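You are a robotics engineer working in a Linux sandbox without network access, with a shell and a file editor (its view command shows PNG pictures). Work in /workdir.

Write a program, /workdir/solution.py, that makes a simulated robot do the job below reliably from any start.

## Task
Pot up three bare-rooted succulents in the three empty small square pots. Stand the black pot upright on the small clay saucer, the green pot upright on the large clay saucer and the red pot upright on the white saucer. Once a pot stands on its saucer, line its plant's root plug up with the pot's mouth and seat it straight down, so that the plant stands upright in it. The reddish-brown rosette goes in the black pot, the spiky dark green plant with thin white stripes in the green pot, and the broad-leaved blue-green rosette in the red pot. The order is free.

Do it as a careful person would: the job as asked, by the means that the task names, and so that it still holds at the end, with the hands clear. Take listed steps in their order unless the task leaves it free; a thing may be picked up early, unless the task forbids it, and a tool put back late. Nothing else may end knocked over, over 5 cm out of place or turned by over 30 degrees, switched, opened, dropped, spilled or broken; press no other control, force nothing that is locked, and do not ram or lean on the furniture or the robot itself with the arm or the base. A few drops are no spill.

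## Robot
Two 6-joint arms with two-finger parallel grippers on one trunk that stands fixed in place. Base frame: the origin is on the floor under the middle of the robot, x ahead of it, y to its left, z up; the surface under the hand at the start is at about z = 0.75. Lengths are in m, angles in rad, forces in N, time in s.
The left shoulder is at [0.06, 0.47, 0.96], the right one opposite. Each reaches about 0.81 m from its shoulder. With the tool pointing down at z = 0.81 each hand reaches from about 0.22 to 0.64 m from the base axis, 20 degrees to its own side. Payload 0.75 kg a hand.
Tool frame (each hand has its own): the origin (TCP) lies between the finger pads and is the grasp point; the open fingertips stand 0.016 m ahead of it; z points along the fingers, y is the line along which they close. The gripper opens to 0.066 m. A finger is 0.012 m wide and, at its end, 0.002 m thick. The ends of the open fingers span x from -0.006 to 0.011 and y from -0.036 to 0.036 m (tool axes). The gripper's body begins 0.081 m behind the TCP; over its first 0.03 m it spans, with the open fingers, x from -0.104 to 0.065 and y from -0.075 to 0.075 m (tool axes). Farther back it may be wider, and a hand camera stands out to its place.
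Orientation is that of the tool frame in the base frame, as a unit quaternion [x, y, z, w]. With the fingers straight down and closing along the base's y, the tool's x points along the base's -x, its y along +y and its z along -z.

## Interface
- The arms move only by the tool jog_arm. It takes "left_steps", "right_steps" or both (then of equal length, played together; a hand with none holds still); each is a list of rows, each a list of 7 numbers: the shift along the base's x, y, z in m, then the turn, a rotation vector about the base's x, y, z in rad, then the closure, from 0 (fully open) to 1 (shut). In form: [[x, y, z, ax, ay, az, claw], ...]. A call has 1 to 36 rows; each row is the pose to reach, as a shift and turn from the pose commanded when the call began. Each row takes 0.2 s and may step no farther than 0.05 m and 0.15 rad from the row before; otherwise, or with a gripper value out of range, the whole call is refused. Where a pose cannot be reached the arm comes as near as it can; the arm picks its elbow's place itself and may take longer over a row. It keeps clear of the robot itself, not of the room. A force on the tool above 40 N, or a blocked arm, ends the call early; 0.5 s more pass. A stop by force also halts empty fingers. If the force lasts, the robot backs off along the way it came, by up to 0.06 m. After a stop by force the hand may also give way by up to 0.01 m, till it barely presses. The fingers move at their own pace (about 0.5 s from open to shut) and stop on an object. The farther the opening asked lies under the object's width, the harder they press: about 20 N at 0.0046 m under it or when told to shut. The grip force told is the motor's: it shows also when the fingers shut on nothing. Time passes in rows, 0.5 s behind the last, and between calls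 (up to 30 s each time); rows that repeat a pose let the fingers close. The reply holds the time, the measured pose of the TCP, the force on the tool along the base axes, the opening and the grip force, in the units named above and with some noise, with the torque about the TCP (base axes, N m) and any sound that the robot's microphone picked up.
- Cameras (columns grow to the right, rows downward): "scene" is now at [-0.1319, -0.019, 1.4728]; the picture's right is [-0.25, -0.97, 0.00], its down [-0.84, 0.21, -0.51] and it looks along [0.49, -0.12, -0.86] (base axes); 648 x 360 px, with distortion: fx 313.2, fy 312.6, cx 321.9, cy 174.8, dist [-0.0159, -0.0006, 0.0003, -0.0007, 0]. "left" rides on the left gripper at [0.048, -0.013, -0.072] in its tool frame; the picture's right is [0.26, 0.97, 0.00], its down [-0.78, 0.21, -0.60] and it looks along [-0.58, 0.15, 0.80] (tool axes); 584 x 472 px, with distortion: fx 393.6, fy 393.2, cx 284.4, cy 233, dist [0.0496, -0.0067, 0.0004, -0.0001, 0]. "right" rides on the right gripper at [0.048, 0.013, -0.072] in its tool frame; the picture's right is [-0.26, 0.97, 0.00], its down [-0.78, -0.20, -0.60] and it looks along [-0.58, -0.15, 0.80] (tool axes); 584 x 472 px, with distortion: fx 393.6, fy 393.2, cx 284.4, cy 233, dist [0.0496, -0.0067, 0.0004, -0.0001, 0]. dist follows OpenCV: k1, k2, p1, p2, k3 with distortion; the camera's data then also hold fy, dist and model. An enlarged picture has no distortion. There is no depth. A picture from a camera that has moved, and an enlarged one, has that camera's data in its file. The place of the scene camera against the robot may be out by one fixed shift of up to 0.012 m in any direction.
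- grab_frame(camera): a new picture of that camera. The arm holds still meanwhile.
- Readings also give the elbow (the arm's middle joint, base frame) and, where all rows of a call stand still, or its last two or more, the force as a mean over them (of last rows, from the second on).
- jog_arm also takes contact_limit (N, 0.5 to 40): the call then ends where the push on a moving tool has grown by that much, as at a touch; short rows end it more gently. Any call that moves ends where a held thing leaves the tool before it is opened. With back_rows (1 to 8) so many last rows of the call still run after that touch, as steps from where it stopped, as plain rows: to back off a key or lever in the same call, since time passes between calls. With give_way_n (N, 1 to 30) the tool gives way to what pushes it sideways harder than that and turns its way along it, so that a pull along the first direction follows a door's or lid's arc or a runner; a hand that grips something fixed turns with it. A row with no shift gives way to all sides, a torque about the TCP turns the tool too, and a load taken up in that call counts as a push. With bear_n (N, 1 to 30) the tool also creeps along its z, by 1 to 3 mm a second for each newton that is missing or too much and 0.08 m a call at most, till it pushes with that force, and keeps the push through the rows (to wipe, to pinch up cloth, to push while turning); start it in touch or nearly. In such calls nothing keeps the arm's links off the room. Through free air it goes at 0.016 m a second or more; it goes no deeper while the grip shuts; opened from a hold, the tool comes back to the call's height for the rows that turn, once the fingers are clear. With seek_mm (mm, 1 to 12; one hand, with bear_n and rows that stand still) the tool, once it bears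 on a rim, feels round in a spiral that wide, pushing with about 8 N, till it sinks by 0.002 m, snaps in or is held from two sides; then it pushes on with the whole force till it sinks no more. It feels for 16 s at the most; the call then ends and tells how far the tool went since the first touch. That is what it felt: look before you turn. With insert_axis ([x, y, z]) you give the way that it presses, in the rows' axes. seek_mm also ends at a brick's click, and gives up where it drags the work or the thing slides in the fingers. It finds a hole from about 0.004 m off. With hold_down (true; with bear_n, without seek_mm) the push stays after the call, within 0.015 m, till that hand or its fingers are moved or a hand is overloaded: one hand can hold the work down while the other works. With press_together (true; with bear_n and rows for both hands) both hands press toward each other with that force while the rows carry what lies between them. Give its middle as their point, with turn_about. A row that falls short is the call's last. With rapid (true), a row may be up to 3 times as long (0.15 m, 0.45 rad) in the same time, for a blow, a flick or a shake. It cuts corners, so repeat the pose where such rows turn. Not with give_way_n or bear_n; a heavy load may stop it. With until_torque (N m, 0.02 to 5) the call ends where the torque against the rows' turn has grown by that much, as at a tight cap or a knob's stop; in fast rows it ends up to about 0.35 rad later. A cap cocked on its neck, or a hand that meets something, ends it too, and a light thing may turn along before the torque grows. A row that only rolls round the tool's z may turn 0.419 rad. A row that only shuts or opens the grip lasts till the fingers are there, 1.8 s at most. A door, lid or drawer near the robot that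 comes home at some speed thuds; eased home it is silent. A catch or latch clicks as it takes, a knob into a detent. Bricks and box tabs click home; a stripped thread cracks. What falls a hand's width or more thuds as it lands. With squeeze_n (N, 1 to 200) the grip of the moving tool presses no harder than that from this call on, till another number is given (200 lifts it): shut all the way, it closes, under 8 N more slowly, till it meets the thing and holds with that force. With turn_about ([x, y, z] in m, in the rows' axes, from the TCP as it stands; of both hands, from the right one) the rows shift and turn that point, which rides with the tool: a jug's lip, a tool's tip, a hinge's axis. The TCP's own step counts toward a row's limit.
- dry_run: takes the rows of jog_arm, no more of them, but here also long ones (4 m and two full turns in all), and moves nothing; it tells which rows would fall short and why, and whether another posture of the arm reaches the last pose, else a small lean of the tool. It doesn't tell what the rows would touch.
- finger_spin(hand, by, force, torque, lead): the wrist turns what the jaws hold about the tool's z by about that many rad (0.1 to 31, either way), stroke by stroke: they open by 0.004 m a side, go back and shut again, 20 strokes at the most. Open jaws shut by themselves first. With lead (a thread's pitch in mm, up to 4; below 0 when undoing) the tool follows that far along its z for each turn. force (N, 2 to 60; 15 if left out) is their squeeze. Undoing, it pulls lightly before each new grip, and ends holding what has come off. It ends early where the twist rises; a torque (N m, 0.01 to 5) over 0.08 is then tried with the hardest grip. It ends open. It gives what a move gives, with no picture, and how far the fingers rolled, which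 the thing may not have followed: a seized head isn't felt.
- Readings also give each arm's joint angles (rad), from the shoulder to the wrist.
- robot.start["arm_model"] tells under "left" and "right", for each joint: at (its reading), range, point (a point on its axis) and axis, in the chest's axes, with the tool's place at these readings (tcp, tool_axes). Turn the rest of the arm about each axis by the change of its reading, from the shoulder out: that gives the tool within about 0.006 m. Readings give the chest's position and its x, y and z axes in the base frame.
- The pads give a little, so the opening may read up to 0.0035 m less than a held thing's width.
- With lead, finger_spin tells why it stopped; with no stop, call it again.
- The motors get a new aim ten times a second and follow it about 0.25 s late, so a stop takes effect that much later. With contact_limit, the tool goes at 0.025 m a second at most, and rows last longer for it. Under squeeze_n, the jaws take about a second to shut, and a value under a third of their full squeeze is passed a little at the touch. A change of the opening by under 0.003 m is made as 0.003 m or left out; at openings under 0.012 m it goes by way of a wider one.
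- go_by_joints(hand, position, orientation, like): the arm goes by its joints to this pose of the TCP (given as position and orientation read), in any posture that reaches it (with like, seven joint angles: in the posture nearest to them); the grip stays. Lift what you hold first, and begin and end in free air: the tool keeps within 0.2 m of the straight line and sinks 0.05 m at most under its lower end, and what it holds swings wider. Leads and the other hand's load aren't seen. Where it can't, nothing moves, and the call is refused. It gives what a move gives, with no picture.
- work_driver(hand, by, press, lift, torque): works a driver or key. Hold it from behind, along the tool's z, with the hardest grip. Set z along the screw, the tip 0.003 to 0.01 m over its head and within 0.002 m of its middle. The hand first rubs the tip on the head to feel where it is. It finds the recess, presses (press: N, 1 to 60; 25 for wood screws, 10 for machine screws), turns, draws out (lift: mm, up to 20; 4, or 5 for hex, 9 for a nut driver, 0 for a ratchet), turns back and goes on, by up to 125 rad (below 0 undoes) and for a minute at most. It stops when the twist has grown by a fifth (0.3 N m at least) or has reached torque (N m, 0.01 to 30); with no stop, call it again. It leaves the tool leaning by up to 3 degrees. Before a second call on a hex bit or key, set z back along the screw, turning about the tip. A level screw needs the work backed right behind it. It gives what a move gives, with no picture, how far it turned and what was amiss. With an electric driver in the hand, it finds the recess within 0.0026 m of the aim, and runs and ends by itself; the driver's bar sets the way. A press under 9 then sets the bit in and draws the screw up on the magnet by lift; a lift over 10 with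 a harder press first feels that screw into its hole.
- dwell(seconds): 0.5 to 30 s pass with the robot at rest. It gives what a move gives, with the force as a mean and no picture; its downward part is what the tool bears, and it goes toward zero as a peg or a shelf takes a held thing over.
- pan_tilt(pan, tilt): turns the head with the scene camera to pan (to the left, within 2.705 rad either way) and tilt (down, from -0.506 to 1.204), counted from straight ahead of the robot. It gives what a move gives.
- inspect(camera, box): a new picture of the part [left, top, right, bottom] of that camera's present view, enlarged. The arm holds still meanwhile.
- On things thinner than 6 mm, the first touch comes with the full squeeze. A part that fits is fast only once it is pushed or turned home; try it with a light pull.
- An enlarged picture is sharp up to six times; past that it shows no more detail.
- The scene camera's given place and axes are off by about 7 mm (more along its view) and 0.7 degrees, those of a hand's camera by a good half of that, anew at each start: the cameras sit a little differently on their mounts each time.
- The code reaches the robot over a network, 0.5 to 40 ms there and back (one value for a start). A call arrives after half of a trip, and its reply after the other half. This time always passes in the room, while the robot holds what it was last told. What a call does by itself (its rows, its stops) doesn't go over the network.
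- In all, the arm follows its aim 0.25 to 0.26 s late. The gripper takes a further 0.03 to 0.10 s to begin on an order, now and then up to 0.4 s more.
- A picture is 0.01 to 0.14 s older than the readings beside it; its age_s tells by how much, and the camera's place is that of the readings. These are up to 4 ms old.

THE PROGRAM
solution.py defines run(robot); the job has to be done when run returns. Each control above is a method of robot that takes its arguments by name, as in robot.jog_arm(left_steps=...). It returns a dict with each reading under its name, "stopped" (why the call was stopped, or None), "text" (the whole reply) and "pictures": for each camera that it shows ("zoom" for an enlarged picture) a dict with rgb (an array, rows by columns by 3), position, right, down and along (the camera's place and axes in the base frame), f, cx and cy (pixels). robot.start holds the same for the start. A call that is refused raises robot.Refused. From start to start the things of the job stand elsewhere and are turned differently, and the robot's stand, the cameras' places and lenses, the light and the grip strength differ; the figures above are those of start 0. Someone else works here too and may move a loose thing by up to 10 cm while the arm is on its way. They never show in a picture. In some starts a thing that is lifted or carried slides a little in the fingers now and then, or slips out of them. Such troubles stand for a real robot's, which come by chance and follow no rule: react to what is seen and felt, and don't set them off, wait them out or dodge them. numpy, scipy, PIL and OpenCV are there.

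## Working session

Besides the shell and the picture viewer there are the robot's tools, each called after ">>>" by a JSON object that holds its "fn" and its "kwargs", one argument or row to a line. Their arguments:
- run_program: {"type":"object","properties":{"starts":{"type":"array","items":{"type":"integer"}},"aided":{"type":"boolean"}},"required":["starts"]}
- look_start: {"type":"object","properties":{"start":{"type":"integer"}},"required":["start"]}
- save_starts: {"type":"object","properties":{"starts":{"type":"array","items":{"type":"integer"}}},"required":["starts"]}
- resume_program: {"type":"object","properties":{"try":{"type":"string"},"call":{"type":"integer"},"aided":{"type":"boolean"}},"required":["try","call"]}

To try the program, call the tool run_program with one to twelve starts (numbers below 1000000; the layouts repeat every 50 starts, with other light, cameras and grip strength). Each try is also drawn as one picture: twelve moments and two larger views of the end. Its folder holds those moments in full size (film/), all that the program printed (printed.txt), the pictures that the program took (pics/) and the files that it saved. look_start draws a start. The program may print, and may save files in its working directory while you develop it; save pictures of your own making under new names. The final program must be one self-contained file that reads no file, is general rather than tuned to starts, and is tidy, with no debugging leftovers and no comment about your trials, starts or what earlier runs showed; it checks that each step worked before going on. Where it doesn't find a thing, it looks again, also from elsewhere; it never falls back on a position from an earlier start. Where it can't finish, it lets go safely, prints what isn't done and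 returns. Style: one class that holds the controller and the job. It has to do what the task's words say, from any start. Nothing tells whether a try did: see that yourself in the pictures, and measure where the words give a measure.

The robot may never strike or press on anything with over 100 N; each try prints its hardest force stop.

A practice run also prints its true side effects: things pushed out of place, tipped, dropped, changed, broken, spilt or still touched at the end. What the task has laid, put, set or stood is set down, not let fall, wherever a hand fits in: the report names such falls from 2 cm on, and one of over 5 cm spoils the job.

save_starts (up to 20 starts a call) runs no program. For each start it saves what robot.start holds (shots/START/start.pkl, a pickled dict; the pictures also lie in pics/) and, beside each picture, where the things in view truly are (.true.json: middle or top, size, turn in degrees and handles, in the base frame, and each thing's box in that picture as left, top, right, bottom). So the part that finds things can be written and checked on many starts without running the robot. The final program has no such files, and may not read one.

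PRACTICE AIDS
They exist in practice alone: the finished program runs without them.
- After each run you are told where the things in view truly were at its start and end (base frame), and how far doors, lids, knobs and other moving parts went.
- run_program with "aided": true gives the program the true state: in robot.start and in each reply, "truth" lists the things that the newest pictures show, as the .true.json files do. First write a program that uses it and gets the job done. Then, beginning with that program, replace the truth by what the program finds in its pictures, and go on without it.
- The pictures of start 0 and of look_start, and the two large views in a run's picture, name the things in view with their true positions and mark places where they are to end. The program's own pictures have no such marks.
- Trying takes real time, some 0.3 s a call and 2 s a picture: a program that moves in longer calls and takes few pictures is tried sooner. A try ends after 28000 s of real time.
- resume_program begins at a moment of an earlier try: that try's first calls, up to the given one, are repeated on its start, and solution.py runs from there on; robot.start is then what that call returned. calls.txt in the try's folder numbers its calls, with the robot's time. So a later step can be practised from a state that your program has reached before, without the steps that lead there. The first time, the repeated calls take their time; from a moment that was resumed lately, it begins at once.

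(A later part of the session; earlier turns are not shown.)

```bash
cd /workdir && sed -n 1,420p src/d_class.py
```

```text
class Potter:
    """The controller of both arms, what is known of the scene, and the job."""

    def __init__(self, robot):
        self.robot = robot
        self.state, self.covariance = np.zeros(0), np.zeros((0, 0))
        self.errors = {"scene": self.unknowns([0.009] * 3 + [0.012] * 3)}
        self.arms = {hand: self.new_arm(hand) for hand in SIDES}
        saucers, pots, plants = zip(*(self.new_set(*entry) for entry in SETS))
        self.things, self.jobs = saucers + pots + plants, pots + plants
        self.overview, self.front, self.handled, self.tried = None, None, (), []
        self.read(robot.start)

    def unknowns(self, spread):
        """Add unknowns with this uncertainty to the filter; gives their indices."""
        first = len(self.state)
        self.state = np.r_[self.state, np.zeros(len(spread))]
        self.covariance = np.pad(self.covariance, (0, len(spread)))
        indices = np.arange(first, len(self.state))
        self.loosen(indices, spread)
        return indices

    def loosen(self, indices, spread):
        self.covariance[indices, indices] += np.square(spread)

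    def new_arm(self, hand):
        """An arm's links and state, with unknown errors of its joints and its camera's mount."""
        model, chest = self.robot.start["arm_model"][hand], self.robot.start["chest position"]
        axes = np.array(model["axis"])[JOINTS]
        links = SimpleNamespace(
            points=np.array(model["point"])[JOINTS] + chest, zero=np.array(model["at"])[JOINTS],
            axes=axes / np.linalg.norm(axes, axis=1)[:, None],
            tool=frame(np.add(model["tcp"], chest),
                       Rotation.from_matrix(np.transpose(model["tool_axes"])).as_matrix()))
        self.errors[hand] = self.unknowns([0.005, 0.004, 0.005] + [0.006] * 3)
        arm = SimpleNamespace(name=hand, links=links, angles=links.zero, slack=np.zeros(6),
                              claw=0.0, opening=OPEN, load=None, errors=self.unknowns(ASKEW))
        arm.mount = inverse(links.tool) @ prepare(hand, self.robot.start["pictures"][hand]).pose
        arm.fingers = self.new_thing("fingers", [(GREY, finger_parts(OPEN))], held_by=arm)
        return arm

    def new_thing(self, name, layers, **more):
        """A thing has layers of convex parts, front to back, and looks the same after a turn by
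        its period.  Its pose is its base, in the frame of the tool that holds it or else of the
        robot, changed by its unknowns.  It belongs on the floor of its support."""
        points = np.vstack([parts.reshape(-1, 3) for _, parts in layers])
        thing = SimpleNamespace(
            name=name, layers=layers, middle=points.mean(axis=0), top=points[:, 2].max(),
            points=np.vstack([points, (points + np.roll(points, 1, axis=0)) / 2]),
            radius=np.hypot(*points[:, :2].T).max(), period=0, support=None, held_by=None,
            base=np.eye(4), known=False, leafy=False, marks=None, errors=self.unknowns(np.zeros(6)))
        vars(thing).update(more)
        return thing

    def new_set(self, saucer, pot, plant):
        name, tint, hue, shape, floor = saucer
        saucer = self.new_thing(name, [(tint, shape)], hue=hue, floor=floor)
        name, tint, hue = pot
        pot = self.new_thing(name, [(SHADE, MOUTH), (tint, POT)], hue=hue, floor=POT_FLOOR,
                             period=np.pi / 2, support=saucer, grips=POT_GRIPS)
        name, tint, hue, foliage, holds = plant
        plant = self.new_thing(name, [(tint, foliage), (SOIL, PLUG)], hue=hue, leafy=True,
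                               period=2 * np.pi, support=pot, grips=holds)
        saucer.kin = pot.kin = plant.kin = saucer.name
        return saucer, pot, plant

    # ---------------------------------------------------------------------- what is known

    def tool(self, arm, state=None):
        state = self.state if state is None else state
        return kinematics(arm.links, arm.angles + state[arm.errors])[0]

    def pose(self, thing, state=None):
        state = self.state if state is None else state
        pose = nudge(thing.base, state[thing.errors])
        return self.tool(thing.held_by, state) @ pose if thing.held_by else pose

    def eye(self, view, state=None):
        """The true pose of the camera that took a view."""
        state = self.state if state is None else state
        pose = nudge(view.pose, state[self.errors[view.camera]])
        return self.tool(self.arms[view.camera], state) @ pose if view.camera in SIDES else pose

    def distance(self, view, thing):
        return np.linalg.norm(carry(self.pose(thing), thing.middle) - self.eye(view)[:3, 3])

    def seat(self, thing):
        """Where a thing belongs, turned as its support is."""
        support = self.pose(thing.support)
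        return upright(support[:3, 3] + thing.support.floor * UP, heading(support))

    def in_place(self, thing):
        """Whether a thing stands upright where it belongs, and so does its support."""
        if not (thing.known and thing.support):
            return thing.known
        x, y, z = self.pose(thing)[:3, 3] - self.seat(thing)[:3, 3]
        return (self.in_place(thing.support) and np.hypot(x, y) < 0.3 * thing.support.radius
                and z < 0.007 and lean(self.pose(thing)) < 0.15)

    def hidden_below(self, thing):
        """The height in a thing's frame below which its outline is of no use: the part of a
        plug that is in its pot, or the roots of the fingers."""
        if thing.name == "fingers":
            return -0.02
        if thing.leafy and thing.support.known:
            x, y, z = self.pose(thing)[:3, 3] - self.pose(thing.support)[:3, 3]
            if np.hypot(x, y) < 0.02 and lean(self.pose(thing)) < LYING:
                return POT_HEIGHT - z
        return -1.0

    def assume(self, thing, pose, spread, held_by=None):
        """Forget what was known of a thing's pose and start again from this one."""
        thing.base = inverse(self.tool(held_by)) @ pose if held_by else pose
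        thing.held_by, thing.known = held_by, True
        self.state[thing.errors] = 0
        self.covariance[thing.errors] = self.covariance[:, thing.errors] = 0
        self.loosen(thing.errors, spread)

    def linearise(self, view, thing, state):
        """A thing's pose in the camera's frame, the unknowns on which that depends, and the
        twist that each of them gives it."""
        arms = {arm.name: arm.errors for arm in (self.arms.get(view.camera), thing.held_by) if arm}
        indices = np.concatenate([self.errors[view.camera], thing.errors, *arms.values()])
        states = np.vstack([state, state + 1e-5 * np.eye(len(state))[indices]])
        pose, *others = [inverse(self.eye(view, s)) @ self.pose(thing, s) for s in states]
        return pose, indices, np.array([between(pose, other) for other in others]).T / 1e-5

    # ---------------------------------------------------------------------------- seeing

    def picture(self, camera, box=None):
        """A new view, or an enlarged part of one.  A hand camera's pose is in its tool's frame."""
        if box is None:
            reply = self.robot.grab_frame(camera=camera)
        else:
            reply = self.robot.inspect(camera=camera, box=[int(edge) for edge in box])
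        view = prepare(camera, reply["pictures"][camera if box is None else "zoom"])
        if camera in SIDES:
            view.pose = self.arms[camera].mount
            self.loosen(self.arms[camera].errors, JITTER)
        return view

    def close_up(self, thing):
        """An enlarged view of the scene camera round the place where a thing should be."""
        view = self.overview
        middle = carry(inverse(self.eye(view)) @ self.pose(thing), thing.middle * 0.8)
        size = np.array(view.colour.shape[1::-1])
        half = size / size[1] * (thing.radius + 0.045) * view.matrix[0, 0] / middle[2]
        centre = np.clip(project(view, middle), half, size - half)
        return self.picture("scene", np.r_[centre - half, centre + half])

    def surroundings(self, view, thing):
        """The view as it bears on one thing: without what the hands and nearer things cover,
        and with a backdrop that holds the tint of the saucers that lie behind it."""
        to_camera = inverse(self.eye(view))
        mask = np.zeros(view.colour.shape[:2], np.uint8)
        bright = view.colour.mean(axis=2, keepdims=True) > BRIGHT
        backdrop = np.float32(WHITE * bright * (self.hidden_below(thing) > 0))
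        for arm in self.arms.values():
            if thing is not arm.fingers:
                paint(mask, view, carry(to_camera @ self.tool(arm), finger_parts(arm.opening)))
            if arm.name != view.camera:
                paint(mask, view, carry(to_camera @ self.tool(arm), PALM))
        for other in self.things:
            if other is thing or not other.known:
                continue
            nearer = self.distance(view, other) < self.distance(view, thing)
            hides = other.held_by or other.support and nearer
            for tint, parts in other.layers:
                if parts[..., 2].max() > self.hidden_below(other):
                    parts = carry(to_camera @ self.pose(other), parts)
                    if hides:
                        paint(mask, view, parts)
                    else:
                        paint(backdrop, view, parts, tint * (other.support is None))
        mask = cv2.dilate(mask, np.ones((9, 9) if view.camera in SIDES else (3, 3), np.uint8))
        colour = np.where(mask[..., None] > 0, np.float32(np.nan), view.colour)
        return SimpleNamespace(matrix=view.matrix, colour=colour, backdrop=backdrop,
                               texture=view.texture, hidden_below=self.hidden_below(thing))

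    def match(self, view, thing, doubt=0):
        """Fit a thing's outline to a view, with some doubt added to the filter's covariance.
        Gives the filter after that, the number of outline points, how many of them are seen, and
        the share of those that lie on an edge."""
        covariance = self.covariance + doubt
        result = SimpleNamespace(state=self.state, covariance=covariance, points=0, seen=0, fit=0)
        middle = carry(inverse(self.eye(view)) @ self.pose(thing), thing.middle)
        size = np.array(view.colour.shape[1::-1])
        margin = thing.radius * view.matrix[0, 0] / max(middle[2], 0.03)
        if middle[2] < 0.03 or np.any(np.abs(project(view, middle) - size / 2) > size / 2 + margin):
            return result
        pose, indices, twists = self.linearise(view, thing, self.state)
        scene, prior = self.surroundings(view, thing), covariance[np.ix_(indices, indices)]
        start, _ = search(scene, thing, pose, twists @ prior @ twists.T)
        state = self.state
        for reach in (5, 3.5, 2.5, 2):
            pose, indices, twists = self.linearise(view, thing, state)
            start = pose if reach < 5 else start
            points, inward, tints = outline(scene, thing, start)
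            pixels = project(view, carry(start, points))
            offsets, strength = find_edges(scene.colour, pixels, inward, tints, reach)
            result.points, result.seen = len(points), int(np.isfinite(strength).sum())
            good = strength > 0.15
            if good.sum() < 12:
                return result
            edges, inward = (pixels + offsets[:, None] * inward)[good], inward[good]
            points, normals = points[good], inward / np.sum(inward ** 2, axis=1)[:, None]

            def misses(at):
                return np.sum((project(view, carry(at, points)) - edges) * normals, axis=1)

            miss = misses(pose)
            slopes = np.array([misses(nudge(pose, twist)) - miss for twist in 1e-5 * np.eye(6)])
            slopes = slopes.T / 1e-5 @ twists
            miss -= slopes @ (state - self.state)[indices]
            trust = np.minimum(strength[good] / 0.6, 1) / (0.8 + 0.8 / np.sum(inward ** 2, axis=1))
            left = offsets[good]
            for _ in range(4):
                weights = trust / (1 + (2 * left / reach) ** 2) ** 2
                information = slopes.T @ (slopes * weights[:, None])
                gain = covariance[:, indices] @ np.linalg.inv(
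                    np.eye(len(indices)) + information @ prior)
                change = -gain @ slopes.T @ (weights * miss)
                left = miss + slopes @ change[indices]
            state = self.state + change
        covariance = covariance - gain @ information @ covariance[indices]
        result.state, result.covariance = state, (covariance + covariance.T) / 2
        result.fit = np.sum(np.minimum(strength[good] / 0.4, 1) * (np.abs(left) < 1)) / result.seen
        return result

    def track(self, view, thing, doubt=None, least=MIN_FIT):
        """Update the filter from a thing's outline, if it is seen about where it should be.  A
        doubt is taken up only where it explains the view clearly better."""
        result = self.match(view, thing)
        if doubt is not None and result.fit < FAIR_FIT:
            other = self.match(view, thing, doubt)
            if other.fit * other.seen > 1.2 * result.fit * result.seen or result.fit < least:
                result = other
        if result.fit < least or result.seen < MIN_SEEN:
            return False
        self.state, self.covariance = result.state, result.covariance
        return True

    def doubt(self, arm, thing):
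        """The covariance of a mishap: a held thing has slid and swung between the fingertips; or
        else the thing has shifted, and the arm is not as it was thought to be."""
        root = np.zeros((len(self.state), 12))
        if thing.held_by:
            lever, across = thing.base[:3, 3] - [0, 0, FINGERTIP], np.array([0, 1, 0])
            root[thing.errors, :6] = np.diag(2 * SLIDE)
            root[thing.errors, 6] = 0.12 * np.r_[np.cross(across, lever), across]
            root[thing.errors[:3], 7] = 0.005 * thing.base[:3, 2]
        else:
            root[thing.errors, :6], root[arm.errors, 6:] = np.diag(3 * SHIFT), np.diag(0.3 * ASKEW)
        return root @ root.T

    def follow(self, view, thing):
        """Move a held thing as its landmarks have moved; gives how many of them were found."""
        pose, count = flow(view, *thing.marks)
        to_tool = inverse(self.tool(thing.held_by))
        pose = to_tool @ self.eye(view) @ pose
        jump = between(to_tool @ self.pose(thing), pose)
        shift, angle = np.linalg.norm(jump[:3]), np.linalg.norm(jump[3:])
        if count < MIN_MARKS or shift > 0.03 or angle > 0.6:
            return 0
        self.state[thing.errors] = between(thing.base, pose)
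        self.loosen(thing.errors, 0.2 * np.repeat([shift, angle], 3))
        return count

    def look(self, view, but=None):
        """Track all that is near in a view of a hand's camera; gives the names of those seen.  The
        fingers show how the camera sits on its mount."""
        self.track(view, self.arms[view.camera].fingers, least=CLEAR_FIT)
        near = sorted((self.distance(view, item), k) for k, item in enumerate(self.things)
                      if item.known and item is not but)
        return [self.things[k].name for distance, k in near
                if distance < 0.3 and self.track(view, self.things[k])]

    def watch(self, arm, thing, *others):
        """Look with a hand's camera and insist on seeing one thing.  That and some others may have
        shifted a little.  Gives the names of all else that was seen."""
        view = self.picture(arm.name)
        followed = thing.held_by and thing.leafy and self.follow(view, thing) >= SURE_MARKS
        for item in others if followed else (thing, *others):
            self.loosen(item.errors, SLIDE if item.held_by else SHIFT)
        seen = self.look(view, but=thing)
        if not (followed or self.track(view, thing, self.doubt(arm, thing))):
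            raise Setback(f"the {thing.name} is not where it should be")
        if thing.leafy:
            pose = inverse(self.eye(view)) @ self.pose(thing)
            thing.marks = view.texture, *landmarks(self.surroundings(view, thing), thing, pose)
        return seen

    # --------------------------------------------------------------------------- finding

    def spots(self, view, thing, height):
        """Free places where a view shows a patch of a thing's hue and size at some height,
        clearest first.  Pots and plants also look rougher than the table."""
        pixels = project(view, carry(inverse(self.eye(view)), AREA + height * UP))
        hues = sample(view.colour, pixels) @ HUES
        hues -= np.nanmedian(hues, axis=(0, 1))
        leeway = (0.05 + 0.2 * abs(thing.hue[0]), 0.07, 0.5) if thing.support else SAUCER_LEEWAY
        patch = np.nan_to_num(np.exp(-0.5 * np.sum(((hues - thing.hue) / leeway) ** 2, axis=-1)))
        radii = np.hypot(*np.mgrid[-40:41, -40:41]) * CELL / thing.radius
        if thing.support:
            grey, radii = np.nan_to_num(hues[..., 2]), radii / 0.8
            rough = ndimage.gaussian_filter(np.abs(grey - ndimage.median_filter(grey, 3)), 2)
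            patch *= np.minimum(rough / 0.015, 1)
        disc, ring = radii < 1, (radii > 1) & (radii < 1.5)
        score = cv2.filter2D(patch, -1, disc / disc.sum() - 0.8 * ring / ring.sum(),
                             borderType=cv2.BORDER_CONSTANT)
        peaks = (score == ndimage.maximum_filter(score, 9)) & (score > 0.03)
        taken = [self.pose(other)[:3, 3] for other in self.things
                 if other.known and other.kin != thing.kin]
        return [spot for spot in AREA[peaks][np.argsort(-score[peaks])]
                if all(np.hypot(*(spot - place)[:2]) > 0.035 for place in taken)][:7]

    def ground(self, thing, spot):
        """The point on which a thing rests at a spot: on the floor of a support, or the table."""
        while thing.support:
            thing = thing.support
            foot = self.pose(thing)[:3, 3]
            if thing.known and np.hypot(*(spot - foot)[:2]) < 0.6 * thing.radius:
                return np.r_[spot[:2], foot[2] + thing.floor]
        return spot

    def guesses(self, view, thing):
        """Where a thing may be, likeliest first: where it was, on its seat, then upright wherever
        a view shows its hue, and, once the work has begun, lying there.  Gives a view of the place,
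        some poses there, their uncertainty, and whether the place is a new one."""
        def detail():
            return self.close_up(thing) if view.camera == "scene" else view

        seats = []
        if thing.known:
            pose, near = self.pose(thing), detail()
            yield near, [pose], STEADY, False
            if thing.support:
                yield near, [pose], TOTTERING, False
                seats = [self.seat(thing)[:3, 3]] * thing.support.known
        wide = 0.006 + thing.radius / 5
        for tilt in (0, FALLEN) if thing.support and self.tried else (0,):
            height = carry(stances(thing, np.zeros(3), tilt)[0], thing.middle)[2]
            for spot in seats * (tilt == 0) + self.spots(view, thing, height):
                poses = stances(thing, self.ground(thing, spot), tilt)
                spread = np.r_[wide, wide, 0.0003, 0.002, 0.002, 0.2 * bool(thing.period)]
                spread[2:] += tilt * np.array([0.002, 0.1, 0.1, 0])
                self.assume(thing, poses[0], spread)
                near = detail()
                yield near, self.likeliest(near, thing, poses, spread), spread, True

    def likeliest(self, view, thing, poses, spread):
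        """The few poses at which a thing's outline roughly fits a view best."""
        scene, to_camera = self.surroundings(view, thing), inverse(self.eye(view))
        root = np.kron(np.eye(2), to_camera[:3, :3]) * spread
        scores = [search(scene, thing, to_camera @ pose, root @ root.T, [1])[1] for pose in poses]
        return [poses[k] for k in np.argsort(scores)[::-1][:2 + 3 * thing.leafy]]

    def rate(self, view, thing, pose, spread, new):
        """How well a guess fits a view.  At a new place half of the outline must be in sight, and
        it has to fit clearly better if the thing is to lie there."""
        self.assume(thing, pose, spread)
        result = self.match(view, thing)
        within = self.pose(thing, result.state)[0, 3] < STORES_FRONT
        shown = result.seen >= max(MIN_SEEN, new * result.points / 2)
        return within * shown * result.fit - 0.12 * (new and lean(pose) > LYING)

    def find(self, view, thing):
        """Settle on the first guess at a thing's pose that is sure, or else on the best."""
        best, least = None, MIN_FIT
        for near, poses, spread, new in self.guesses(view, thing):
            fits = [self.rate(near, thing, pose, spread, new) for pose in poses]
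            if max(fits) > least:
                best, least = (near, poses[np.argmax(fits)], spread), max(fits) + 0.05
                if max(fits) > (SURE_FIT if new and not thing.leafy else FAIR_FIT):
                    break
        if best:
            self.assume(thing, *best[1:])
        thing.known = bool(best) and self.track(best[0], thing)

    def look_round(self):
        """Look with the hands' cameras for what the scene camera does not show."""
        for arm in self.arms.values():
            for y in np.multiply(SIDES[arm.name], LOOKOUTS):
                if not all(thing.known for thing in self.things):
                    self.travel(arm, frame([0.3, y, 0.98], pointing(0, -0.25)))
                    view = self.picture(arm.name)
                    self.look(view)
                    for thing in self.things:
                        if not thing.known:
                            self.find(view, thing)
            self.park(arm)

    def survey(self):
        """Take the arms out of the way and bring all things up to date.  Those just handled, and
        those that the overview does not show where they were, get a closer look."""
        for arm in self.arms.values():
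            self.park(arm)
        self.overview = self.picture("scene")
        for thing in self.things:
            if (thing.name in self.handled or not thing.known
                    or self.match(self.overview, thing).fit < MIN_FIT):
                self.find(self.overview, thing)
        self.handled = ()
        self.look_round()
        self.front = self.front or min(
            (self.pose(thing)[0, 3] for thing in self.things if thing.known), default=None)

    # ---------------------------------------------------------------------------- moving

    def read(self, reply):
        """Take over the readings of a reply."""
        for hand, arm in self.arms.items():
            axes = Rotation.from_quat(reply[hand + "_orientation"]).as_matrix()
            angles = joint_angles(arm.links, frame(reply[hand + "_position"], axes),
                                  np.array(reply[hand + "_joint angles"])[JOINTS])
            moved, arm.angles = angles - arm.angles, angles
            play, _ = self.friction(arm, angles)
            arm.slack = np.clip(arm.slack - moved, -play, play)
            self.loosen(arm.errors, DRIFT * np.sqrt(np.abs(moved).max()))
```

```bash
cd /workdir && sed -n 420,710p src/d_class.py
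```

```text
            self.loosen(arm.errors, DRIFT * np.sqrt(np.abs(moved).max()))
            arm.opening = reply[hand + "_gripper_width"]
            arm.fingers.layers = [(GREY, finger_parts(arm.opening))]

    @staticmethod
    def friction(arm, angles):
        """How far each joint trails its command, and how far it sags below it.  At the shoulder
        both grow with the arm's reach."""
        reach = np.linalg.norm(kinematics(arm.links, angles)[0][:2, 3] - arm.links.points[0, :2])
        return (np.array([0.002, 0.007 + 0.029 * reach, 0.006, 0.0015, 0.003, 0.002]),
                np.array([0, 0.05 * reach, 0, 0, 0, 0]))

    def jog(self, arm, rows, **options):
        """Send rows of twists to one arm; a stop is a setback."""
        steps = [[*map(float, row), arm.claw] for row in rows]
        reply = self.robot.jog_arm(**{arm.name + "_steps": steps}, **options)
        self.read(reply)
        if reply["stopped"]:
            arm.slack = np.zeros(6)
            raise Setback(f"the {arm.name} arm was stopped: {reply['stopped']}")

    def move(self, arm, goal, step=0.028):
        """Go in a straight line to a pose, with the slack of each joint taken up on the way."""
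        offsets = self.state[arm.errors]
        path = [arm.angles + offsets] * 2
        for pose in line(arm.links, self.tool(arm), goal, step):
            path.append(joint_angles(arm.links, pose, path[-1]))
        path = np.array(path + path[-1:]) - offsets
        aims, slacks = [arm.angles + arm.slack], [arm.slack]
        for k, angles in enumerate(path):
            ahead = path[min(k + 3, len(path) - 1)] - path[max(k - 1, 0)]
            change = np.sign(ahead) * self.friction(arm, angles)[0] - slacks[-1]
            slacks.append(slacks[-1] + np.clip(change, -0.025, 0.025) * (np.abs(ahead) > 0.0008))
            aims.append(angles + slacks[-1])
        poses = [kinematics(arm.links, aim - self.friction(arm, aim)[1])[0] for aim in aims]
        for first in range(0, len(poses) - 1, 30):
            last = min(first + 30, len(poses) - 1)
            arm.slack = arm.slack + aims[last] - aims[first]
            self.jog(arm, [between(poses[first], pose) for pose in poses[first + 1:last + 1]])
            arm.slack += 0.7 * (slacks[last] - arm.slack)

    def settle(self, arm, goal):
        """Go slowly to a pose and correct what is left."""
        for _ in range(4):
            self.move(arm, goal, 0.012)
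            miss = np.linalg.norm(between(self.tool(arm), goal)[:3])
            if miss > BLOCKED:
                raise Setback(f"the {arm.name} hand is held up")
            if miss < CLOSE:
                break

    def room(self, poses, load=None, but=()):
        """How near a gripper at these poses, with its load (points in the tool's frame) if any,
        comes to the table, to the stores at the back of it, and to the things."""
        parts = [*finger_parts(OPEN), *PALM] + ([] if load is None else [load])
        x, _, z = np.vstack([carry(pose, np.vstack(parts)) for pose in poses]).T
        height = min(z.min() - TABLE, np.maximum(STORES_FRONT - x, z - STORES_TOP).min())
        points = [carry(inverse(pose) @ self.pose(thing), thing.points) for thing in self.things
                  if thing.known and not thing.held_by and thing.name not in but for pose in poses]
        return min(height, gap(parts, np.vstack(points))) if points else height

    def travel(self, arm, goal):
        """Go up, across and down to a pose, no higher than it takes to clear the things."""
        start = self.tool(arm)
        load = arm.load and carry(inverse(start) @ self.pose(arm.load), arm.load.points)
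        for height in np.arange(min(start[2, 3], goal[2, 3]), TABLE + 0.3, 0.01):
            ends = [shifted(pose, UP * max(height - pose[2, 3], 0)) for pose in (start, goal)]
            if self.room(line(arm.links, *ends, 0.03), load) > 0.02:
                break
        for last, pose in zip((start, *ends), (*ends, goal)):
            if not np.allclose(last, pose):
                self.move(arm, pose)

    def park(self, arm):
        """Take an arm to its side, clear of the things and of the scene camera's view."""
        side = SIDES[arm.name]
        goal = frame([0.33, 0.44 * side, 1.03], pointing(-0.1 * side))
        if np.abs(between(self.tool(arm), goal)).max() > 0.1:
            self.travel(arm, goal)

    def grip(self, arm, claw):
        arm.claw = claw
        self.jog(arm, np.zeros((8 if claw else 4, 6)), squeeze_n=SQUEEZE)

    # --------------------------------------------------------------------------- the job

    def effort(self, arm, pose, approach, *but):
        """How awkward and how cramped it is for an arm to come to a pose."""
        cost = strain(arm.links, pose)
        if cost == np.inf:
            return cost
        room = self.room([backed(pose, back) for back in (0, 0.03, 0.06)], but=but)
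        cramp = 3 * np.exp(-room / 0.006) if room > 0 else np.inf
        return cost + strain(arm.links, approach) + cramp

    def taking(self, arm, thing, grip, origin):
        """The effort of gripping a thing that stands at an origin."""
        return self.effort(arm, origin @ grip, backed(origin @ grip, 0.11, under=0.03), thing.name)

    def setting(self, arm, thing, grip, site=None):
        """The effort of setting a thing on its seat, or else at a site, and the turn that it gets
        there: as far as shapes allow, the one that has the hand point away from its shoulder."""
        beneath = thing if site is not None else thing.support
        site = self.seat(thing) if site is None else site
        spin = bearing(arm.links, site) - heading(site @ grip)
        if beneath.period:
            spin -= wrap(spin, beneath.period)
        place = spun(site, spin) @ grip
        return self.effort(arm, place, shifted(place, 0.07 * UP), thing.name, beneath.name), spin

    def clearings(self, thing):
        """Free sites on the table from which a thing can be taken to its seat, each with the cost
        of that, cheapest first.  None is nearer to the table's edge than a thing stood at first."""
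        onward = sorted(((cost + self.setting(arm, thing, grip)[0], arm, grip)
                         for (grip, cost), arm in product(thing.grips, self.arms.values())),
                        key=lambda entry: entry[0])[:4]
        taken = np.vstack([carry(self.pose(other), other.points)[:, :2] for other in self.things
                           if other.known and other is not thing])
        sites = []
        for spot in product(np.arange(self.front, 0.47, 0.04), np.arange(-0.4, 0.41, 0.04)):
            if np.hypot(*(taken - spot).T).min() > thing.radius + 0.02:
                for (cost, arm, grip), spin in product(onward, (-0.6, 0, 0.6)):
                    site = frame([*spot, TABLE])
                    site = spun(site, bearing(arm.links, site) - heading(grip) + spin)
                    sites.append((site, DETOUR + cost + self.taking(arm, thing, grip, site)))
        return sorted(sites, key=lambda entry: entry[1])

    def improve(self, plan, thing, sites):
        """A plan, or a cheaper one that takes a thing to one of some sites, where None stands for
        its seat.  A plan has an arm, a grip, and the turn that the thing gets at the site."""
        origin = self.pose(thing)
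        grips = RIGHTING_GRIPS if lean(origin) > LYING else thing.grips
        for (number, (grip, cost)), arm in product(enumerate(grips), self.arms.values()):
            key = (thing.name, arm.name, number)
            cost += 0.3 * self.tried.count(key)
            if cost < plan.cost:
                cost += self.taking(arm, thing, grip, origin)
            for site, onward in sites:
                if cost + onward >= plan.cost:
                    break
                effort, spin = self.setting(arm, thing, grip, site)
                if cost + effort + onward < plan.cost:
                    plan = SimpleNamespace(cost=cost + effort + onward, arm=arm, thing=thing,
                                           grip=grip, key=key, origin=origin, site=site, spin=spin)
        return plan

    def choose(self):
        """The best next move, if there is one.  A thing that has fallen over, or that is hard to
        take straight to its seat, is first stood on a free site."""
        plan = SimpleNamespace(cost=TOO_AWKWARD)
        ready = [thing for thing in self.jobs
                 if thing.known and self.in_place(thing.support) and not self.in_place(thing)]
        for thing in ready:
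            if lean(self.pose(thing)) < LYING:
                plan = self.improve(plan, thing, [(None, 0)])
        for thing in ready:
            if plan.cost > DETOUR:
                plan = self.improve(plan, thing, self.clearings(thing))
        return plan if plan.cost < TOO_AWKWARD else None

    def pick(self, plan):
        """Come up to a thing in steps, each after a new look; grip it, lift it, and see it held."""
        arm, thing = plan.arm, plan.thing
        clear = thing.top - plan.grip[2, 3] + FINGERTIP + 0.012
        self.travel(arm, backed(self.pose(thing) @ plan.grip, clear + 0.04, under=0.03))
        if not self.track(self.close_up(thing), thing):
            self.loosen(thing.errors[:2], [0.02, 0.02])
        for back in (clear, clear - 0.008, 0):
            self.watch(arm, thing)
            if np.linalg.norm(between(plan.origin, self.pose(thing))[:3]) > 0.03:
                raise Setback(f"the {thing.name} has been moved")
            self.settle(arm, backed(self.pose(thing) @ plan.grip, back))
        self.watch(arm, thing)
        self.grip(arm, 1.0)
        if not NARROWEST < arm.opening < WIDEST:
            raise Setback(f"the fingers did not close on the {thing.name}")
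        self.assume(thing, self.pose(thing), SLIDE if thing.leafy else STEADY, arm)
        arm.load = thing
        self.move(arm, shifted(self.tool(arm), 0.015 * UP), 0.012)
        self.watch(arm, thing)

    def over(self, arm, site, height):
        """The tool's pose that holds its load upright this high over a site."""
        return shifted(site, height * UP) @ inverse(self.pose(arm.load)) @ self.tool(arm)

    def release(self, arm, site):
        """Open the hand, with the load taken to stand at a site, and draw it back.  If a pot's
        mouth keeps the fingers from opening, they take hold again and are lifted clear of it."""
        thing, pose = arm.load, self.pose(arm.load)
        self.grip(arm, 0.0)
        if arm.opening < OPEN - 0.006:
            self.grip(arm, 1.0)
            self.move(arm, shifted(self.tool(arm), 0.005 * UP), 0.008)
            self.grip(arm, 0.0)
        arm.load = None
        self.assume(thing, upright([*pose[:2, 3], site[2, 3]], heading(pose)), STEADY)
        self.move(arm, backed(self.tool(arm), thing.top - 0.02), 0.012)

    def place(self, plan):
        """Carry the load to its support, first beside it for a clear view, then line it up over
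        the middle and lower it straight down.  The fingertips stay above a pot's rim."""
        arm, thing, support = plan.arm, plan.thing, plan.thing.support

        def goal(height):
            return self.over(arm, spun(self.seat(thing), plan.spin), height)

        rim = support.top - support.floor
        beside = (inverse(goal(0)) @ self.tool(arm))[1, 3]
        self.travel(arm, backed(goal(rim + 0.025), 0, aside=np.copysign(0.06, beside)))
        seen = self.watch(arm, thing, support)
        self.travel(arm, goal(rim + 0.015))
        seen += self.watch(arm, thing, support)
        view = self.close_up(support)
        seen += [item.name for item in (support.support, support, thing)
                 if item and not item.leafy and self.track(view, item)]
        if support.name not in seen:
            raise Setback(f"the {support.name} is not where it was")
        self.settle(arm, goal(rim + 0.006))
        self.watch(arm, thing)
        if thing.leafy:
            self.settle(arm, goal(rim - 0.008))
            self.watch(arm, thing)
            tips = carry(goal(0), finger_parts(arm.opening))[..., 2].min()
            end = max(self.seat(thing)[2, 3] + rim + 2 * MM - tips, 0)
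        else:
            end = -MM
        self.move(arm, goal(end + 0.006), 0.008)
        self.move(arm, goal(end), 0.008)
        self.release(arm, self.seat(thing))

    def put_down(self, arm, site):
        """Set a hand's load down on the table."""
        self.travel(arm, self.over(arm, site, 0.02))
        with suppress(Setback):
            self.watch(arm, arm.load)
        with suppress(Setback):
            self.move(arm, self.over(arm, site, 0.006), 0.008)
            self.move(arm, self.over(arm, site, -MM), 0.008)
        self.release(arm, site)

    def back_out(self, plan):
        """After a setback: put back what the hand still holds, or else open it and draw it back."""
        arm = plan.arm
        if arm.load and arm.opening > NARROWEST:
            self.put_down(arm, plan.origin)
        elif arm.load:
            self.release(arm, plan.origin)
        else:
            self.grip(arm, 0.0)
            self.move(arm, backed(self.tool(arm), 0.07))
        self.loosen(arm.errors, 0.2 * ASKEW)

    def work(self):
        """Make one move after another, each from a fresh look at how things stand."""
        for hand in SIDES:
            self.look(self.picture(hand))
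        self.read(self.robot.pan_tilt(pan=0.0, tilt=0.93))
        plan = None
        for moves_left in reversed(range(MOVES)):
            try:
                if plan:
                    self.back_out(plan)
                    plan = None
                self.survey()
                plan = self.choose() if moves_left > 2 else None
                if plan is None:
                    break
                self.handled = (plan.thing.name, plan.thing.support.name)
                self.tried.append(plan.key)
                self.pick(plan)
                if plan.site is None:
                    self.place(plan)
                else:
                    self.put_down(plan.arm, spun(plan.site, plan.spin))
                plan = None
            except (Setback, self.robot.Refused) as setback:
                print(f"Setback: {setback}")
        for thing in self.jobs:
            if not self.in_place(thing):
                print(f"Not done: the {thing.name} is not seen to stand upright",
                      f"{'in' if thing.leafy else 'on'} the {thing.support.name}")


def run(robot):
    Potter(robot).work()
```

```bash
cd /workdir && cat src/c_vision.py; cat tmp/rep.sh; cat tmp/t56.py; cat dev/lg.py | head -60
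```

```text
# ---------------------------------------------------------------------------- pictures

def prepare(camera, picture):
    """A picture as an undistorted view: its log colours, with NaN for what is not seen, and its
    fine texture free of shading."""
    matrix = np.array([[picture["f"], 0, picture["cx"]],
                       [0, picture.get("fy", picture["f"]), picture["cy"]], [0, 0, 1]])
    colour = np.log(cv2.GaussianBlur(picture["rgb"].astype(np.float32), (0, 0), 0.8) + 12)
    distortion = np.asarray(picture.get("dist", np.zeros(5)), float)
    source, _ = cv2.initUndistortRectifyMap(matrix, distortion, None, matrix,
                                            colour.shape[1::-1], cv2.CV_32FC2)
    axes = np.column_stack([picture["right"], picture["down"], picture["along"]])
    colour = sample(colour, source)
    grey = np.nan_to_num(colour.mean(axis=2), nan=4)
    texture = np.uint8(np.clip(128 + 250 * (grey - cv2.GaussianBlur(grey, (0, 0), 6)), 0, 255))
    return SimpleNamespace(camera=camera, matrix=matrix, colour=colour, texture=texture,
                           pose=frame(picture["position"], Rotation.from_matrix(axes).as_matrix()))


def sample(image, pixels):
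    """The image's values at any array of pixel positions."""
    flat = pixels.reshape(-1, 2).astype(np.float32)
    rows = np.resize(flat, (len(flat) // 1024 + 1, 1024, 2))
    values = cv2.remap(image, rows, None, cv2.INTER_LINEAR, borderValue=(np.nan,) * 3)
    return values.reshape(-1, *image.shape[2:])[:len(flat)].reshape(
        *pixels.shape[:-1], *image.shape[2:])


def project(view, points):
    """The pixels of points given in the camera's frame."""
    return points @ view.matrix[:2].T / np.maximum(points[..., 2:], 0.01)


def paint(image, view, parts, value=1):
    """Fill the convex parts, given in the camera's frame, in an image."""
    for pixels in project(view, parts[parts[..., 2].max(axis=1) > 0.02]):
        cv2.fillConvexPoly(image, cv2.convexHull(np.int32(pixels * 16)), value, shift=4)


def outline(view, thing, pose, spacing=2.5 * MM):
    """Points of a thing, in its own frame, that lie on its outline when it stands at this pose
    in the camera's frame; with the inward step of 1 mm in pixels, and the tint of each."""
    mask = np.zeros(view.colour.shape[:2], np.float32)
    found = []
    for tint, parts in thing.layers:
        placed = carry(pose, parts)
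        paint(mask, view, placed)
        pixels = project(view, placed).astype(np.float32)
        hulls = [cv2.convexHull(part, returnPoints=False).ravel() + k * len(part)
                 for k, part in enumerate(pixels)]
        first, second = np.concatenate(hulls), np.concatenate([np.roll(h, -1) for h in hulls])
        corners, pixels = parts.reshape(-1, 3), pixels.reshape(-1, 2)
        sides = corners[second] - corners[first]
        ends = np.r_[0, np.cumsum(np.linalg.norm(sides, axis=1))]
        way = np.interp(np.arange(spacing / 2, ends[-1], spacing), ends, np.arange(len(ends)))
        side = way.astype(int)
        points = corners[first[side]] + sides[side] * (way - side)[:, None]
        along = (pixels[second] - pixels[first])[side]
        seen = carry(pose, points)
        scale = view.matrix[0, 0] * MM / np.maximum(seen[:, 2:], 0.02)
        inward = along[:, ::-1] * [-1, 1] / (np.linalg.norm(along, axis=1)[:, None] + 1e-9)
        beside = project(view, seen) - inward * np.maximum(1.2 * scale, 2)
        keep = ~(sample(mask, beside) > 0.5) & (points[:, 2] > view.hidden_below)
        behind = np.nan_to_num(sample(view.backdrop, beside)) * bool(thing.support or thing.held_by)
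        tints = np.where(behind.any(axis=1)[:, None] & (tint is not SHADE),
                         tint * (not thing.leafy) - behind, tint)
        found.append((points[keep], (inward * scale)[keep], tints[keep]))
    return [np.concatenate(column) for column in zip(*found)]


def contrast(colour, pixels, inward, tints, gap):
    """How much more of the tint there is inside than outside, gap mm to either side."""
    step = inward * np.maximum(gap, 1 / np.linalg.norm(inward, axis=-1, keepdims=True))
    return ((sample(colour, pixels + step) - sample(colour, pixels - step)) * tints).sum(axis=-1)


def find_edges(colour, pixels, inward, tints, reach):
    """For each outline point, the mm inward to the clearest edge within reach, and its contrast."""
    offsets = np.linspace(-reach, reach, 25)
    lines = pixels + offsets[:, None, None] * inward
    profile = np.mean([contrast(colour, lines + k * inward[:, ::-1] * [-1, 1], inward, tints, 0.6)
                       for k in (-0.7, 0, 0.7)], axis=0)
    hidden = np.isnan(profile[8:17]).any(axis=0)
    profile = np.nan_to_num(profile)
    best = np.argmax(profile * np.exp(-0.5 * (offsets[:, None] / reach) ** 2), axis=0).clip(1, 23)
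    before, peak, after = (profile[best + k, np.arange(len(best))] for k in (-1, 0, 1))
    fine = np.clip((after - before) / np.maximum(2 * (2 * peak - before - after), 1e-6), -1, 1)
    return offsets[best] + fine * reach / 12, np.where(hidden, np.nan, peak)


def search(view, thing, pose, spread, widths=(1.2, 0.5, 0.2)):
    """Try ever closer scatters of poses round a thing's pose, as far as that is uncertain.  Gives
    the one at which its outline fits best, and how well.  All is in the camera's frame."""
    variances, axes = np.linalg.eigh(spread)
    root, best, score, found = axes * np.sqrt(np.abs(variances)), np.zeros(6), -np.inf, pose
    for width in widths:
        points, inward, tints = outline(view, thing, found, 4 * MM)
        if not len(points):
            break
        draws = best + width * SCATTER
        twists, lever = ((draws - best) @ root.T)[:, None], points @ found[:3, :3].T
        moves = twists[..., :3] + np.cross(twists[..., 3:], lever)
        pixels = project(view, found[:3, 3] + lever + moves)
        gap = max(1.0, 0.3 * np.std(moves[..., :2]) / MM)
        values = contrast(view.colour, pixels, inward, tints, gap).clip(-0.5, 1)
        scores = np.nansum(values, axis=1) / (np.isfinite(values).sum(axis=1) + 15)
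        scores -= 0.008 * np.sum(draws ** 2, axis=1)
        score, best = scores.max(), draws[scores.argmax()]
        found = nudge(pose, root @ best)
    return found, score


def landmarks(view, thing, pose):
    """The corners in the texture of a thing at this pose in the camera's frame: their pixels,
    and the points of the thing that they show."""
    parts = [part for _, layer in thing.layers for part in carry(pose, layer)]
    mask = np.zeros(view.colour.shape[:2], np.uint8)
    for part in parts:
        paint(mask, view, part[None])
    mask = cv2.erode(mask * np.isfinite(view.colour[..., 0]), np.ones((9, 9), np.uint8))
    corners = cv2.goodFeaturesToTrack(view.texture, 250, 0.01, 7, mask=mask, blockSize=5)
    pixels = np.zeros((0, 2), np.float32) if corners is None else corners[:, 0]
    rays = np.c_[pixels, np.ones(len(pixels))] @ np.linalg.inv(view.matrix).T
    depth = np.full(len(rays), np.inf)
    for part in parts:
        planes = ConvexHull(part).equations
        slopes = rays @ planes[:, :3].T
        enters = np.where(slopes < 0, -planes[:, 3] / slopes, 0).max(axis=1)
        leaves = np.where(slopes > 0, -planes[:, 3] / slopes, np.inf).min(axis=1)
        depth = np.where(enters < leaves, np.minimum(depth, enters), depth)
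    hit = np.isfinite(depth)
    return pixels[hit], carry(inverse(pose), rays[hit] * depth[hit, None])


def consensus(view, points, pixels, tolerance):
    """The pose that brings most of a thing's points to their pixels, and how many."""
    if len(points) >= MIN_MARKS:
        pixels = pixels.astype(float)
        solved, axis, shift, agree = cv2.solvePnPRansac(
            points, pixels, view.matrix, None, iterationsCount=3000, reprojectionError=tolerance,
            confidence=0.9999, flags=cv2.SOLVEPNP_AP3P)
        if solved:
            axis, shift = cv2.solvePnPRefineLM(points[agree], pixels[agree], view.matrix, None,
                                               axis, shift)
            return frame(shift.ravel(), turn(axis.ravel())), len(agree)
    return np.eye(4), 0


def flow(view, before, pixels, points, half=8, reach=80):
    """A thing's pose in the camera's frame by its landmarks in an earlier texture, and how many
    of them agree on it."""
    old, new = (np.pad(image, half + reach, constant_values=128)
                for image in (before, view.texture))
    size, found = 2 * half + 1, []
    for x, y in pixels.astype(int):
        scores = cv2.matchTemplate(new[y:, x:][:size + 2 * reach, :size + 2 * reach],
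                                   old[y + reach:, x + reach:][:size, :size], cv2.TM_CCOEFF_NORMED)
        found.append(np.add(cv2.minMaxLoc(scores)[3], (x - reach, y - reach)))
    pose, count = consensus(view, points, np.array(found), 4)
    for _ in range(2 * bool(count)):
        guess = np.float32(project(view, carry(pose, points)))
        found = cv2.calcOpticalFlowPyrLK(before, view.texture, pixels, guess, winSize=(13, 13),
                                         maxLevel=0, flags=cv2.OPTFLOW_USE_INITIAL_FLOW)[0]
        pose, count = consensus(view, points, found, 2)
    return pose, count
export OMP_NUM_THREADS=1; rm -rf tmp/fake; python3 dev/mk.py dev/x4.py
python3 dev/fake.py 039_start154 041_start162 042_start167 > tmp/r0.txt 2>&1 &
python3 dev/fake.py 039_start160 042_start164 039_start157 > tmp/r1.txt 2>&1; wait; grep runs tmp/r0.txt tmp/r1.txt | cut -d/ -f5-; python3 tmp/t54.py 'tmp/fake/*'
"""what the hand camera sees of the support while a plant is lined up, and the true offset at the rim"""
import glob,re,sys,pickle,numpy as np
N={'reddish rosette':('red houseleek','black pot','small clay saucer'),'spiky plant':('zebra haworthia','green pot','large clay saucer'),'blue-green rosette':('blue echeveria','red pot','white saucer')}
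OFF = {'red houseleek': (-.0015, .0015), 'zebra haworthia': (-.002, .0006), 'blue echeveria': (-.0024, .0043)}
rows=[]
for run in sorted(sum([glob.glob('/workdir/'+a) for a in sys.argv[1:]],[])):
    st,calls=pickle.load(open('/workdir/runs/'+run.split('/')[-1]+'/tap.pkl','rb')); cur=None
    for l in open(run+'/log.txt'):
        m=re.match(r'(\d+) PLACE (.*?) (left|right)',l)
        if m and m[2] in N: cur=m[2]; s={}; last=None; moves=[]
        m=re.match(r'(\d+) +(left|right) \d+ (.*?) (\d+) (\S+)',l)
        if cur and m:
            s.setdefault(m[1],'')
            if m[3].rstrip('?') in N[cur][1:]: s[m[1]]+=' %s%s%s:%s'%('P' if 'pot' in m[3] else 'S','?'*('?' in m[3]),m[4],m[5][1:])
        if cur and ('RELEASE' in l or 'BACKOUT' in l):
            k=list(s)
            if len(k)>=3:
                T={t['name']:t for t in calls[int(k[2])-1][2].get('truth',[]) if 'centre' in t}
                a,b=T.get(N[cur][0]),T.get(N[cur][0]+' nursery pot')
                if not b:
                    for j in range(int(k[2])-1,0,-1):
                        b=([t for t in calls[j][2].get('truth',[]) if t['name']==N[cur][0]+' nursery pot'] or [None])[0]
                        if b: break
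                if a and b:
                    y=np.radians(a['yaw']); o=np.array([[np.cos(y),-np.sin(y)],[np.sin(y),np.cos(y)]])@OFF[N[cur][0]]
                    e=(np.array(a['centre'][:2])+o-b['centre'][:2])*1e3
                    rows.append((np.hypot(*e),'%s %s %s t%d |'%(run[-3:],cur[:5],e.round(0),a['tilt'])+' |'.join(s.values())))
            cur=None
rows.sort(reverse=True)
print(len(rows),np.percentile([r[0] for r in rows],[50,75,90,97]).round(1))
for r in rows[:24]: print('%.1f'%r[0],r[1])
"""compact log: python3 dev/lg.py RUN first last [what]"""
import sys,re,glob
run=glob.glob('/workdir/runs/'+sys.argv[1])[0]; a,b=int(sys.argv[2]),int(sys.argv[3]); what=sys.argv[4] if len(sys.argv)>4 else 'mv'
S={'small clay saucer':'sS','large clay saucer':'lS','white saucer':'wS','black pot':'bP','green pot':'gP','red pot':'rP','reddish rosette':'HOU','spiky plant':'HAW','blue-green rosette':'ECH','fingers':'F'}
last=None; out=''
for l in open(run+'/log.txt'):
    m=re.match(r'(\d+) ( *)(.*)',l)
    if not m: continue
    n,ind,t=int(m[1]),len(m[2]),m[3]
    if not a<=n<=b: continue
    for k,v in S.items(): t=t.replace(k,v)
    t=re.sub(r"\{'name': '[^']*', 'centre': (\[.*?\]), 'size': \[.*?\], 'yaw': (.*?), 'tilt': (.*?), 'foot_top_z': \[(.*?),.*",r"\1 yaw \2 tilt \3 foot \4",t); t=re.sub(' +',' ',t).replace('-0.0','0').replace('0.0 ','0 ').replace('|t0/0','').replace('[ ','[')
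    if ind>=4:
        if 'v' not in what: continue
        cam,k,rest=t.split(' ',2); out+=('\n%d %s%s:'%(n,cam[0],'' if int(k)==n else k) if (cam,k)!=last else ';')+' '+rest; last=(cam,k)
    elif ind==2:
        if 'm' in what: out+='\n%d '%n+t.replace('move ','').replace('left','L').replace('right','R'); last=None
    else: out+='\n%d '%n+t; last=None
print(out)
```

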